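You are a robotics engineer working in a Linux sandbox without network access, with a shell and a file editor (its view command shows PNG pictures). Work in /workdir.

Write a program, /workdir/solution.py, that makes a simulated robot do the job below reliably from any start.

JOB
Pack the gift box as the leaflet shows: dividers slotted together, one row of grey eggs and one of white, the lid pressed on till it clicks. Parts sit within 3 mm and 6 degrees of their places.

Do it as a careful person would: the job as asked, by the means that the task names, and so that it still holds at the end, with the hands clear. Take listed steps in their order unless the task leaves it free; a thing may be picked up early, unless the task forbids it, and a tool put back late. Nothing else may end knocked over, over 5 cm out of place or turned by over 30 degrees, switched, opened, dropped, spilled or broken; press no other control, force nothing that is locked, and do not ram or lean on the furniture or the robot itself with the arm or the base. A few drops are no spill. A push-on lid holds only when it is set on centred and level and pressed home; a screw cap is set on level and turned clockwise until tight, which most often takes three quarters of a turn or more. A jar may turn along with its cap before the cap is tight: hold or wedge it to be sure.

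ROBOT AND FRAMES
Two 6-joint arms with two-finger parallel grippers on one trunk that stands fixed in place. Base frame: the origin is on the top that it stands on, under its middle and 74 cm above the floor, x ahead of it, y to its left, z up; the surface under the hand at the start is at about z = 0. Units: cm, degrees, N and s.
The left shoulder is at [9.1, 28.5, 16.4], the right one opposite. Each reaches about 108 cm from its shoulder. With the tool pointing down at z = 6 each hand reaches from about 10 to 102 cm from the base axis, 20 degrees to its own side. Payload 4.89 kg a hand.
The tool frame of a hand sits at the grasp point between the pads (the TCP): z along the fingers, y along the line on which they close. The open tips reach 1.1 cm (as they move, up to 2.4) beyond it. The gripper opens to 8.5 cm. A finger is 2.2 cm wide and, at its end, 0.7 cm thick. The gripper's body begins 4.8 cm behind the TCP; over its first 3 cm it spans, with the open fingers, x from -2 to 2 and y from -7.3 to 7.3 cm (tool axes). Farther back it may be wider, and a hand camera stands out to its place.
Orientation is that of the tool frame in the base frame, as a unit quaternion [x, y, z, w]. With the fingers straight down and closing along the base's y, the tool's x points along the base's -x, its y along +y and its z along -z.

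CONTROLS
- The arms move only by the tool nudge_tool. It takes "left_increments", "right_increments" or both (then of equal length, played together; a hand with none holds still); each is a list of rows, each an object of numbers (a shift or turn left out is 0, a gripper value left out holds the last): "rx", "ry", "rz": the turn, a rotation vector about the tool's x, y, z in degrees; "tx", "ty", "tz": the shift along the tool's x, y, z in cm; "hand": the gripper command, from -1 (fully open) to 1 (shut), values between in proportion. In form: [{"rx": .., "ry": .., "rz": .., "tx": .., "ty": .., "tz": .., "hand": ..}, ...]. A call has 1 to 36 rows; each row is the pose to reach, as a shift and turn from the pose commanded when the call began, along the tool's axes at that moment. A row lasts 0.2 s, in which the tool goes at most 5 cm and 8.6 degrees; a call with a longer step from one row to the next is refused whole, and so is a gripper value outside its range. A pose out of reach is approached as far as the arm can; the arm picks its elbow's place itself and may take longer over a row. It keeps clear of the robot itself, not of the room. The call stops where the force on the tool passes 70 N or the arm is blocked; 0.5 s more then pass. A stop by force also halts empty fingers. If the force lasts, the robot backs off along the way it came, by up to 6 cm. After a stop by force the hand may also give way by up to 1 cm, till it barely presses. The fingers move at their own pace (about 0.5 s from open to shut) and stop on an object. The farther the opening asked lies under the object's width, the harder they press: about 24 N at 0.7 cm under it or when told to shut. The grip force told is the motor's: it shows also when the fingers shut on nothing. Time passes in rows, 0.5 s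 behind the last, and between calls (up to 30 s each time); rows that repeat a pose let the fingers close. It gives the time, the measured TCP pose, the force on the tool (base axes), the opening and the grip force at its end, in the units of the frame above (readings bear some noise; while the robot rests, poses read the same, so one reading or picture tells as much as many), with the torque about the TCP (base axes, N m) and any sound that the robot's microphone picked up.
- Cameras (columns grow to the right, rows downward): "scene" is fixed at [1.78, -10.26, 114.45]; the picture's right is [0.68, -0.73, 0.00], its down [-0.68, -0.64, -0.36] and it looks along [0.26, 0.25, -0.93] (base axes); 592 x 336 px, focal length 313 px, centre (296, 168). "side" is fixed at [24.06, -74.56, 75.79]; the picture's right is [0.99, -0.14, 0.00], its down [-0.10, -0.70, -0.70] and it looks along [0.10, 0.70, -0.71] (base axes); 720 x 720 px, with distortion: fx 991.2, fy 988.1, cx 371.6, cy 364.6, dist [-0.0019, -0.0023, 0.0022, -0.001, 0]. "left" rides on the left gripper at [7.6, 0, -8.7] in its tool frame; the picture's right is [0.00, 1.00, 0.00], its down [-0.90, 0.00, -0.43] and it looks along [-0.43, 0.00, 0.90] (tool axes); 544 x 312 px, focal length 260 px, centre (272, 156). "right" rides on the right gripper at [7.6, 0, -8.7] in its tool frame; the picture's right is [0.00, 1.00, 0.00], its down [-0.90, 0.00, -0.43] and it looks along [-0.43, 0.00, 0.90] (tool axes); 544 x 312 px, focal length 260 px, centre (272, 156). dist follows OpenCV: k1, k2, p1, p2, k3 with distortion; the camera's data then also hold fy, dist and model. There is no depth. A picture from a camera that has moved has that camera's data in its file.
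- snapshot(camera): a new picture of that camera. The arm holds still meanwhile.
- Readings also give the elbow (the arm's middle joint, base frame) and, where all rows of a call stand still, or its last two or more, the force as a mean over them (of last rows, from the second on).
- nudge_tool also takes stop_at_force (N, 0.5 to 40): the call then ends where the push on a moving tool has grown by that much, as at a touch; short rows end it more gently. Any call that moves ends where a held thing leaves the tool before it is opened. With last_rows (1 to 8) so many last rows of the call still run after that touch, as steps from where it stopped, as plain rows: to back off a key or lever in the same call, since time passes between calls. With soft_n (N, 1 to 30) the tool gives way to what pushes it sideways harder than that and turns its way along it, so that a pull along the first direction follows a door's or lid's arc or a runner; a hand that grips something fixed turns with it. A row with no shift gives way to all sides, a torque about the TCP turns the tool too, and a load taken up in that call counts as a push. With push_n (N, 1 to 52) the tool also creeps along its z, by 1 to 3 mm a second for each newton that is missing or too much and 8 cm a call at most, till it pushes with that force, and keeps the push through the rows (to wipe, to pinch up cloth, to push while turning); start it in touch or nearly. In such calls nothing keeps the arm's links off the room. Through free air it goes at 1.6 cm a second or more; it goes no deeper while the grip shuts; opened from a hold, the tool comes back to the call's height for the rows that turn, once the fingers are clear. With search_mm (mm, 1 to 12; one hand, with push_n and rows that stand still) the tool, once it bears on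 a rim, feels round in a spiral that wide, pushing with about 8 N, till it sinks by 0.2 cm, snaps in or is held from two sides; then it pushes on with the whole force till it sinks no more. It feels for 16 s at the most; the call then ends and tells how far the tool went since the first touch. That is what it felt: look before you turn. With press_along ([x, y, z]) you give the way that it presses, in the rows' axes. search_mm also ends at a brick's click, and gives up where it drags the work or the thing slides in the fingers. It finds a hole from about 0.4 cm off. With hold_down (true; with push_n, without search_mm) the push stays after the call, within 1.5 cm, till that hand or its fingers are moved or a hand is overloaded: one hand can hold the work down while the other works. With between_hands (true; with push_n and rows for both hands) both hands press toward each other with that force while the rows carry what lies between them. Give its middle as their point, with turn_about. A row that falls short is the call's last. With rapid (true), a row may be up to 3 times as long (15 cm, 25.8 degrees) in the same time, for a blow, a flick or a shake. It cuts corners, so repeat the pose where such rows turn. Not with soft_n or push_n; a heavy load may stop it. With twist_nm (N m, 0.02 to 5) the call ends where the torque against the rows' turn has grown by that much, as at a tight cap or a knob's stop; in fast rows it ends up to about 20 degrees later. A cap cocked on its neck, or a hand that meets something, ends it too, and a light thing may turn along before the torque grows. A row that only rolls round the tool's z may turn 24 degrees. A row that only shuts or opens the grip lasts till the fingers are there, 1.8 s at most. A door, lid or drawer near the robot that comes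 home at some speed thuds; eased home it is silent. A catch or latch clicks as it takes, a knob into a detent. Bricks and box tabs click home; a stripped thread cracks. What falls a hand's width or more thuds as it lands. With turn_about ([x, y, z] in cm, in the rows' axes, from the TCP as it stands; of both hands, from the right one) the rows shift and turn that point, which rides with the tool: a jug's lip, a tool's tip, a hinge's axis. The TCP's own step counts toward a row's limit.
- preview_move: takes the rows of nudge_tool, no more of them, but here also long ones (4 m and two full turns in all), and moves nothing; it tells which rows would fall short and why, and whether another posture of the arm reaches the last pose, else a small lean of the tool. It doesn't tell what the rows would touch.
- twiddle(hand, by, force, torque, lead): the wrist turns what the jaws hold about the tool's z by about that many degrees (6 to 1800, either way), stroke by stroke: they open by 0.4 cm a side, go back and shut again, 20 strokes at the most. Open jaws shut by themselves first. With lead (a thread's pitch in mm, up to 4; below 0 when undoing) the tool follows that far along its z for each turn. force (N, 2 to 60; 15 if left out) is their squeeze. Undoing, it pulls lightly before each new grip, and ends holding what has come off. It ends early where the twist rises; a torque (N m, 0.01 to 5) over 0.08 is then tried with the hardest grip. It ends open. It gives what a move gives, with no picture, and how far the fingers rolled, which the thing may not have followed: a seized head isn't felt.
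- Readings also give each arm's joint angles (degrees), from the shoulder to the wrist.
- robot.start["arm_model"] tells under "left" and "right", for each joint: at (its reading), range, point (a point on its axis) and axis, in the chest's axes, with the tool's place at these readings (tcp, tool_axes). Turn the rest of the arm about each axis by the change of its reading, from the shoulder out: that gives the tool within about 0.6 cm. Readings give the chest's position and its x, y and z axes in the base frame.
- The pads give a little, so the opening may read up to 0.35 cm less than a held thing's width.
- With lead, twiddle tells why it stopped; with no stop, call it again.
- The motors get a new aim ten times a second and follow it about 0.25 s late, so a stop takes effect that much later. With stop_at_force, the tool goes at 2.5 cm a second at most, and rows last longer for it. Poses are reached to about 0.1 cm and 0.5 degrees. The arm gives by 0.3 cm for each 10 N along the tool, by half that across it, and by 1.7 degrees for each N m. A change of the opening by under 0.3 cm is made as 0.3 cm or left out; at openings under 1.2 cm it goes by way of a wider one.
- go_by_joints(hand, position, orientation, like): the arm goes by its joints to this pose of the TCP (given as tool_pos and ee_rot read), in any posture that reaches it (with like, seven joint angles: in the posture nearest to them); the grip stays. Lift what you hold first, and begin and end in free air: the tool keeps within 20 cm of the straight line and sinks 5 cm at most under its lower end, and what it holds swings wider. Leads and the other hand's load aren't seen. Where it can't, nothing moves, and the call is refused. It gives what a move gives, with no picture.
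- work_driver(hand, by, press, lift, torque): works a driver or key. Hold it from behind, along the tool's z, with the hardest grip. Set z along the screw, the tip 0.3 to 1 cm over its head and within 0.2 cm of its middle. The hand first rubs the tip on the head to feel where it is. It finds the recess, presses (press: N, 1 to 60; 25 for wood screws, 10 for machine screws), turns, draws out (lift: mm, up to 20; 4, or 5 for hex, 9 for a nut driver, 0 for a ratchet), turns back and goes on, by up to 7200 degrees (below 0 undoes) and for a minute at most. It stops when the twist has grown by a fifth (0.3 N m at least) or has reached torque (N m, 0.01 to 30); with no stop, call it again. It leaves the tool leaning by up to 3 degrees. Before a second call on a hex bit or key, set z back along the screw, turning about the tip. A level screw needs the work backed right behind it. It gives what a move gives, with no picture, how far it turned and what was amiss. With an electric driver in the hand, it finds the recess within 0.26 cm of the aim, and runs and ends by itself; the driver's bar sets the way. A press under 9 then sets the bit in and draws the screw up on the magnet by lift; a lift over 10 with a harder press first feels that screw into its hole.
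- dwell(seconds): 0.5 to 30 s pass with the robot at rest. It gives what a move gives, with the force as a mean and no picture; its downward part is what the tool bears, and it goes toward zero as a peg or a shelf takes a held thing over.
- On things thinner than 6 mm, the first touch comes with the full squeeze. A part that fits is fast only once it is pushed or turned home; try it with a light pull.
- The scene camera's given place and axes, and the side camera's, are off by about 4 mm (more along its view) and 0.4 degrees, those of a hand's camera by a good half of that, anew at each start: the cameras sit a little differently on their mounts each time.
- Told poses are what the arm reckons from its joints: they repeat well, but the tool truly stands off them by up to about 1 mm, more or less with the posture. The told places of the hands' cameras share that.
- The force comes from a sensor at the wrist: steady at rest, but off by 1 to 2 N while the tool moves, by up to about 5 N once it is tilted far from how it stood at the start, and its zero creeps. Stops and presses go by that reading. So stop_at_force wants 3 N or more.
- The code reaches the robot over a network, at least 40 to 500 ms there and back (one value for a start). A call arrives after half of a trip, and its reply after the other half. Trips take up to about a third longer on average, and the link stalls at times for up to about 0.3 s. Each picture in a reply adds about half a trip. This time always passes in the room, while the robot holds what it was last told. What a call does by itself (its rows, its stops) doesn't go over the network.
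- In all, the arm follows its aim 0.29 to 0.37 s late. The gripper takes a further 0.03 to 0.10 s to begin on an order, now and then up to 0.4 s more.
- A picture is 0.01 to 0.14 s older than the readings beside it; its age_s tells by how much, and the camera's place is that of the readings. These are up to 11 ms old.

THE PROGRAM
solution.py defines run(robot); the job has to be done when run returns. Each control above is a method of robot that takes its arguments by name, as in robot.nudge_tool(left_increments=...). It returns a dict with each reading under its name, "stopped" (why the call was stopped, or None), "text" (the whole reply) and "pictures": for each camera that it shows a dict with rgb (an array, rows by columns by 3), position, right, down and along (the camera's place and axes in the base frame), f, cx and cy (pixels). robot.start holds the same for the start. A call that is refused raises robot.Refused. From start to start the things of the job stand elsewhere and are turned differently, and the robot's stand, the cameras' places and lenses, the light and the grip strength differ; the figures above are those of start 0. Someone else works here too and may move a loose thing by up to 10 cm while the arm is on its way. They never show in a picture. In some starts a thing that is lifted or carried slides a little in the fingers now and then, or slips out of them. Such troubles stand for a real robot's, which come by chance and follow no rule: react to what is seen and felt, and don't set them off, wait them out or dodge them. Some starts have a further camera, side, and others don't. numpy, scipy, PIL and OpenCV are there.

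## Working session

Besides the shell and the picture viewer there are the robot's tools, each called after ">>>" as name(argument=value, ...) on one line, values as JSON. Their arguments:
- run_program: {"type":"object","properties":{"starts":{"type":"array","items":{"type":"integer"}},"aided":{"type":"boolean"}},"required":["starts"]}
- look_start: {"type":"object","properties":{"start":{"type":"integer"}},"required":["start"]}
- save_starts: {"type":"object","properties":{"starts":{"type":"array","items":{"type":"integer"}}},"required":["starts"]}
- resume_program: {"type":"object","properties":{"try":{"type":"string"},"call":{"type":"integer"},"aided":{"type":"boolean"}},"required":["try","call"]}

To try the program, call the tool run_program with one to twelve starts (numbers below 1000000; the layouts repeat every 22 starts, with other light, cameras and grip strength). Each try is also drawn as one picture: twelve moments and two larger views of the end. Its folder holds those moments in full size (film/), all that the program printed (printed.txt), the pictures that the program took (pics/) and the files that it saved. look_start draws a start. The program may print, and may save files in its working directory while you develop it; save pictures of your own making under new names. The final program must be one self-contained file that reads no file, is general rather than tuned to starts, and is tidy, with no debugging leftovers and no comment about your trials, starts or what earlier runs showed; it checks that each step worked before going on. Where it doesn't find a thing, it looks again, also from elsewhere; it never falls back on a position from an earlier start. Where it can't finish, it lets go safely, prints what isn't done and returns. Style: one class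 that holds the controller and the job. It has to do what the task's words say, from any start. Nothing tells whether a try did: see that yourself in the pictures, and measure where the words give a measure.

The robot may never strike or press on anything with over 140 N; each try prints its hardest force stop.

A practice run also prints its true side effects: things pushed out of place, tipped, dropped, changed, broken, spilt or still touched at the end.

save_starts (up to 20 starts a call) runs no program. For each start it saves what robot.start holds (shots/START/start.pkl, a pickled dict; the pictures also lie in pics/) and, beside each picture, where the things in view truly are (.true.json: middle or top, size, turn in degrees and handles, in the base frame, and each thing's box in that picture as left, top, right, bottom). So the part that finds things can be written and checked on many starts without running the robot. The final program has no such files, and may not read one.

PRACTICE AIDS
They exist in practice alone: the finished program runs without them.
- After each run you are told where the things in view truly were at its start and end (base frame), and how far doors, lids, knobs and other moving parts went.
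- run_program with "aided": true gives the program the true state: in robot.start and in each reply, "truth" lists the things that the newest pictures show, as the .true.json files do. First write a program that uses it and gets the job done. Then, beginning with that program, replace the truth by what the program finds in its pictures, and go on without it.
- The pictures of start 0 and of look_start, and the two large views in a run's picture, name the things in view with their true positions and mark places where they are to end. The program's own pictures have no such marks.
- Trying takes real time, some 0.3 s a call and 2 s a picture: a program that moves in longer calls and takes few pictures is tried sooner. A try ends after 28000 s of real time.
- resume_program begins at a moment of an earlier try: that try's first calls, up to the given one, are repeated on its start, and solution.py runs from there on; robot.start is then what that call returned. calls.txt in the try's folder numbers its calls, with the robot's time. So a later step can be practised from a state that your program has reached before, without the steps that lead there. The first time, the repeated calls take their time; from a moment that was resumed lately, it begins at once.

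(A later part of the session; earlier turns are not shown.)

View /workdir/runs/034_start221/film.png

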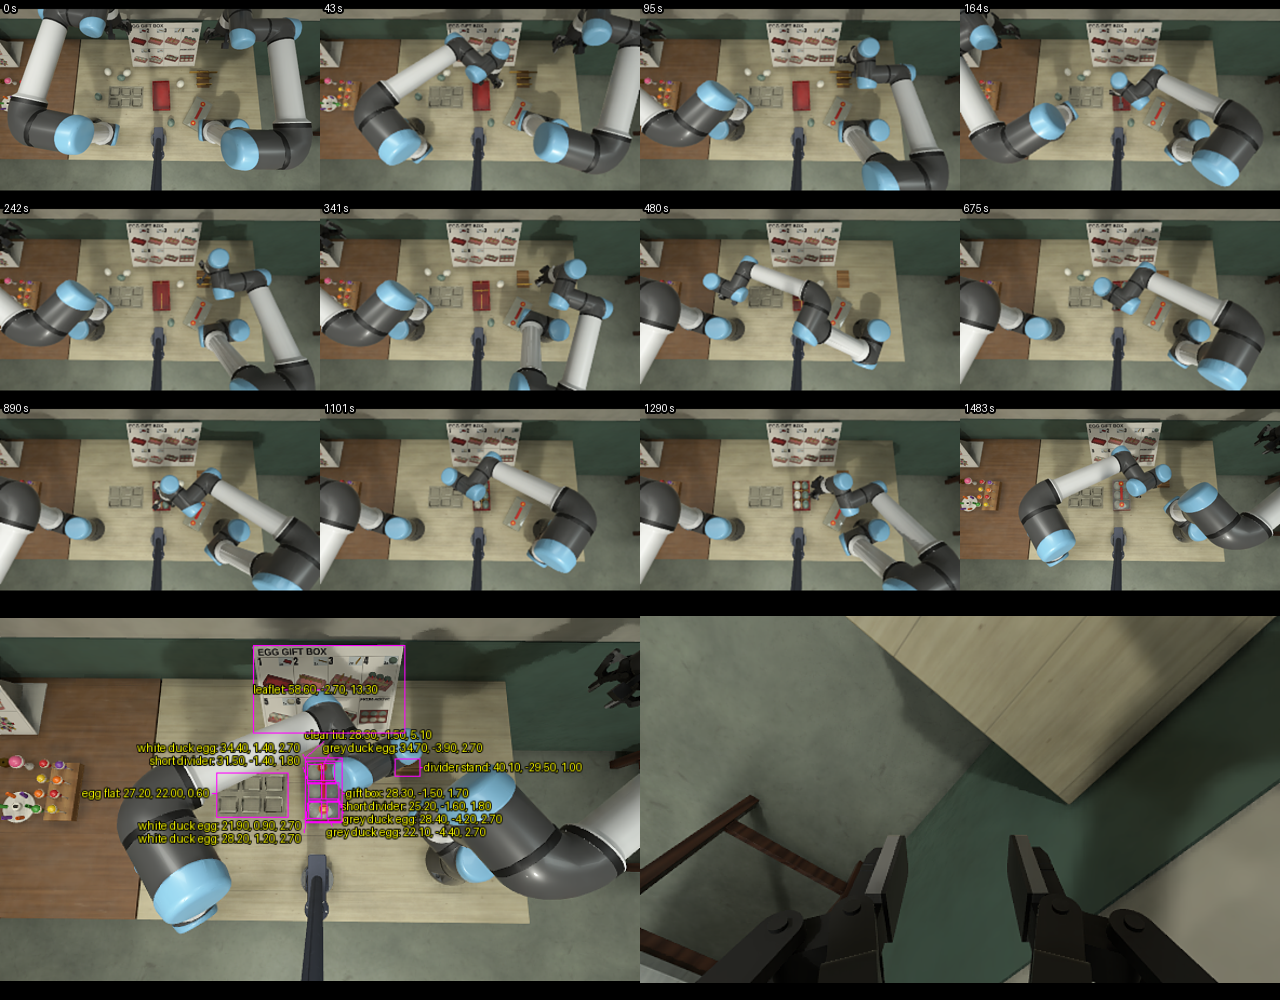

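```bash
cd /workdir; python3 - <<'E'
import cv2, glob, numpy as np
fs=sorted(glob.glob('runs/034_start221/pics/*.png')); print(len(fs), fs[:14])
ims=[cv2.imread(f) for f in fs if 'left' in f or 'right' in f][:20]
ims=[cv2.resize(i,(400,230)) for i in ims]
cv2.imwrite('dev/m1.png', np.vstack([np.hstack(ims[k:k+4]) for k in range(0,20,4)]))
E
ls dev/*.png pics | head -40
```

```text
207 ['runs/034_start221/pics/000_left.png', 'runs/034_start221/pics/000_right.png', 'runs/034_start221/pics/000_scene.png', 'runs/034_start221/pics/000_side.png', 'runs/034_start221/pics/004_right.png', 'runs/034_start221/pics/007_right.png', 'runs/034_start221/pics/009_right.png', 'runs/034_start221/pics/011_left.png', 'runs/034_start221/pics/014_left.png', 'runs/034_start221/pics/016_left.png', 'runs/034_start221/pics/019_left.png', 'runs/034_start221/pics/022_left.png', 'runs/034_start221/pics/026_left.png', 'runs/034_start221/pics/028_left.png']
dev/m1.png
dev/m2.png

pics:
```

View /workdir/start0/pics/000_side.png

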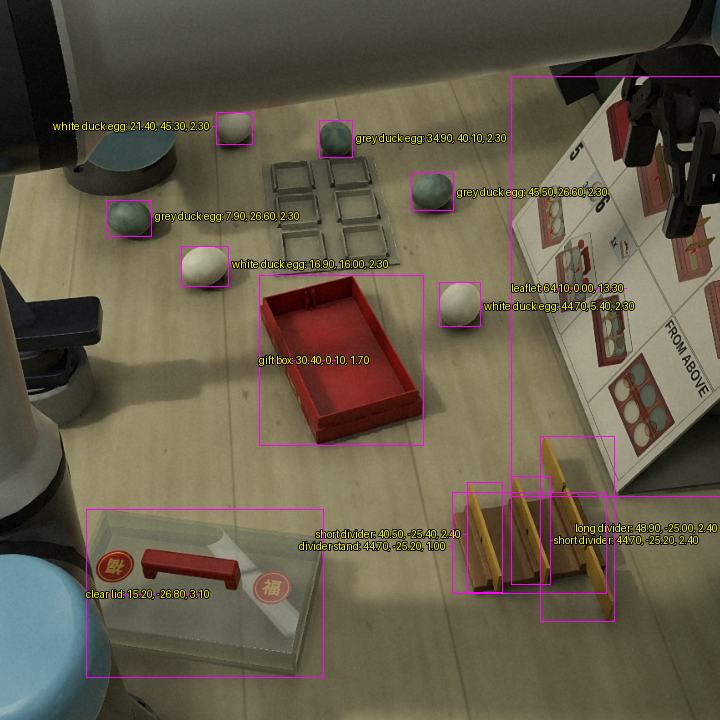

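View /workdir/dev/m1.png

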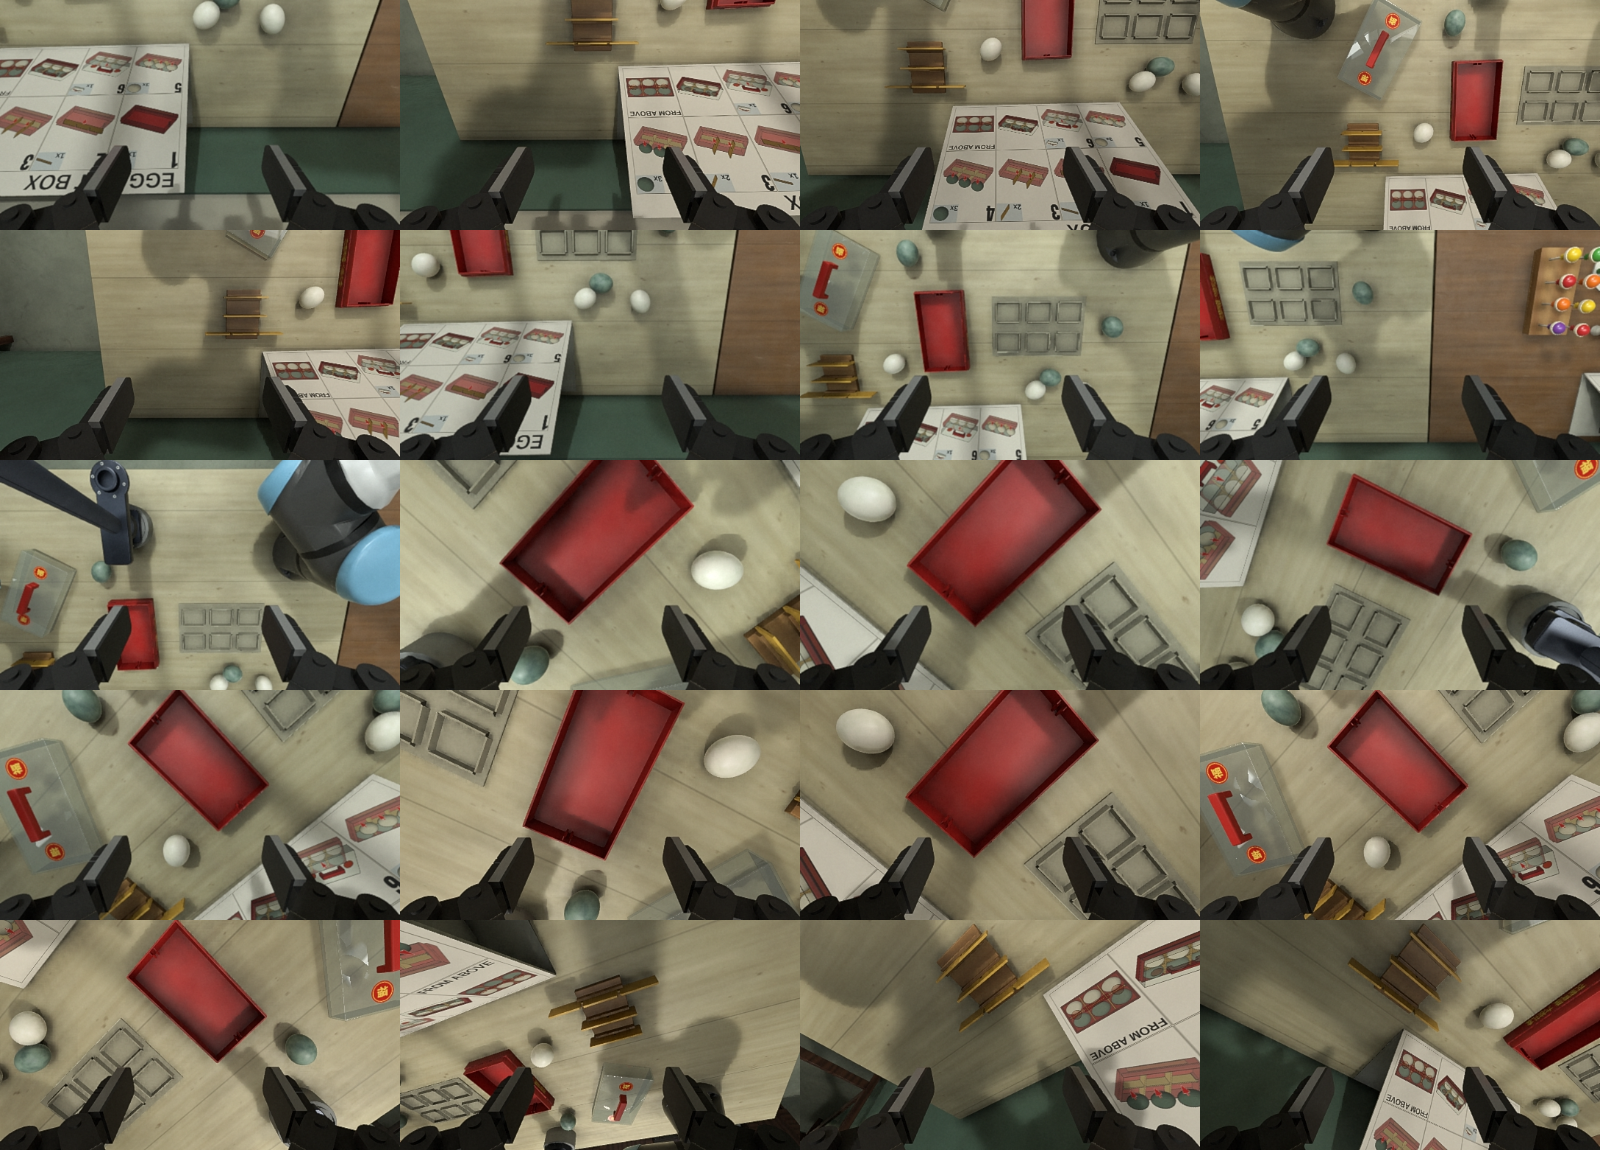

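```bash
cd /workdir; python3 - <<'E'
import cv2, numpy as np
d='runs/034_start221/pics/'
a=cv2.imread(d+'009_right.png')[0:130,420:544]; b=cv2.imread(d+'016_left.png')[15:145,0:124]
up=lambda i,k:cv2.resize(np.clip(i*1.6,0,255).astype(np.uint8),None,fx=k,fy=k,interpolation=cv2.INTER_CUBIC)
top=np.hstack([up(a,4),up(b,4)])
c=cv2.rotate(cv2.imread(d+'004_right.png')[130:312,190:544],cv2.ROTATE_180)
c=cv2.resize(c,(top.shape[1]+300,int(c.shape[0]*(top.shape[1]+300)/c.shape[1])),interpolation=cv2.INTER_CUBIC)
top=np.hstack([top,np.zeros((top.shape[0],300,3),np.uint8)])
cv2.imwrite('dev/m2.png',np.vstack([top,c]))
E
```

```text
(no output)
```

View /workdir/dev/m2.png

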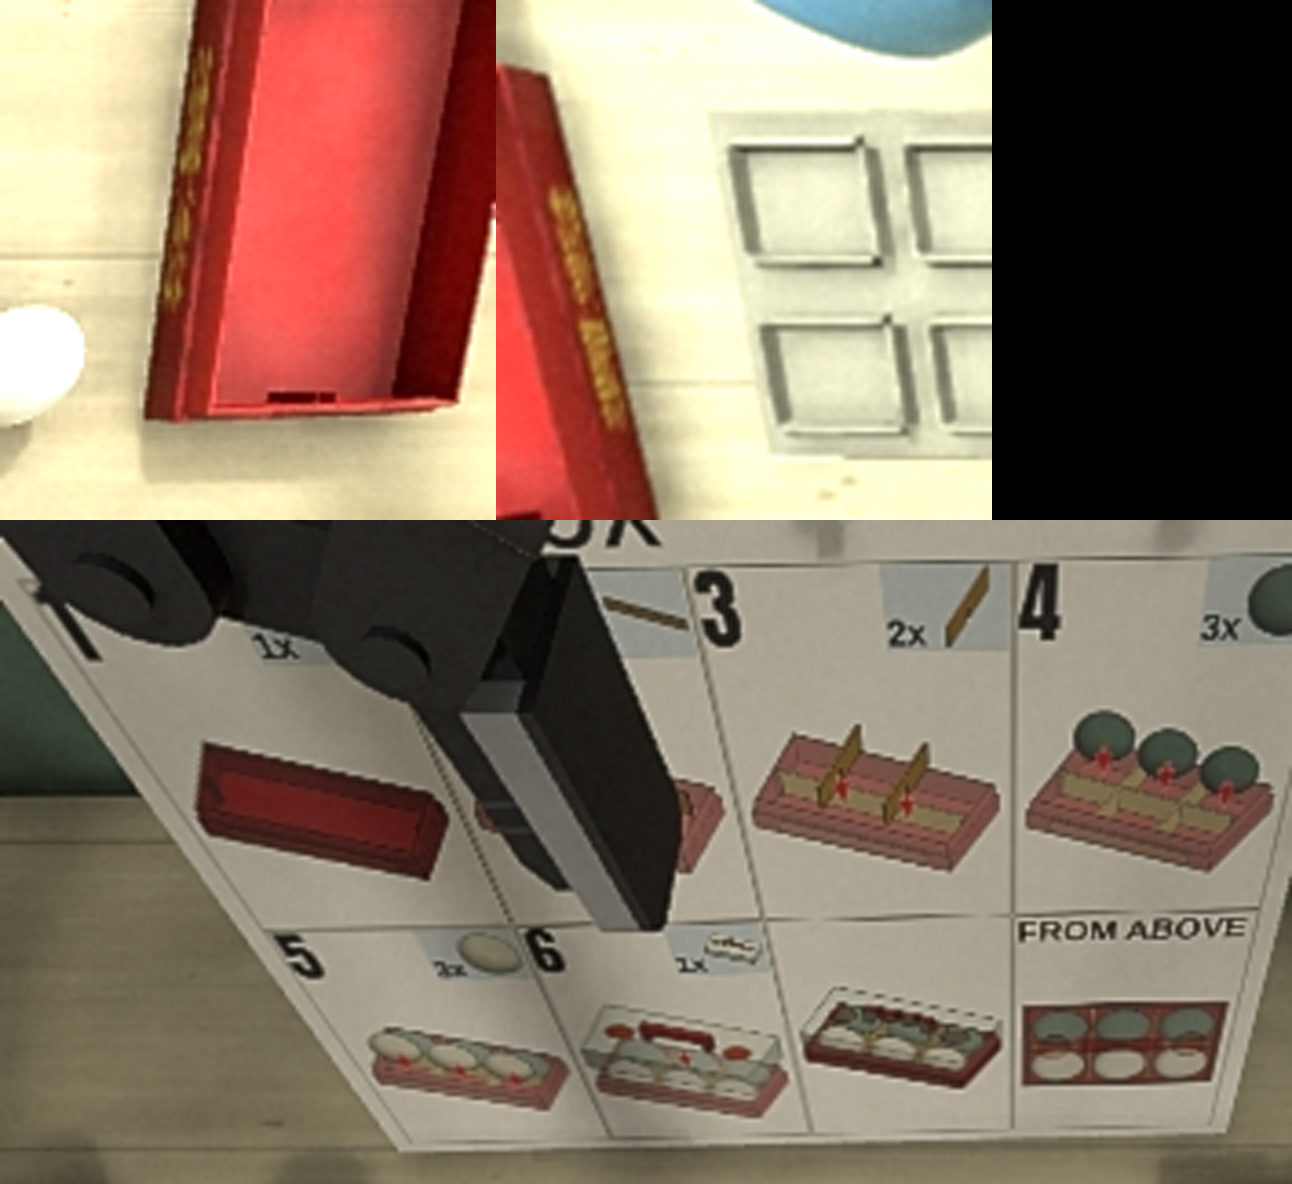

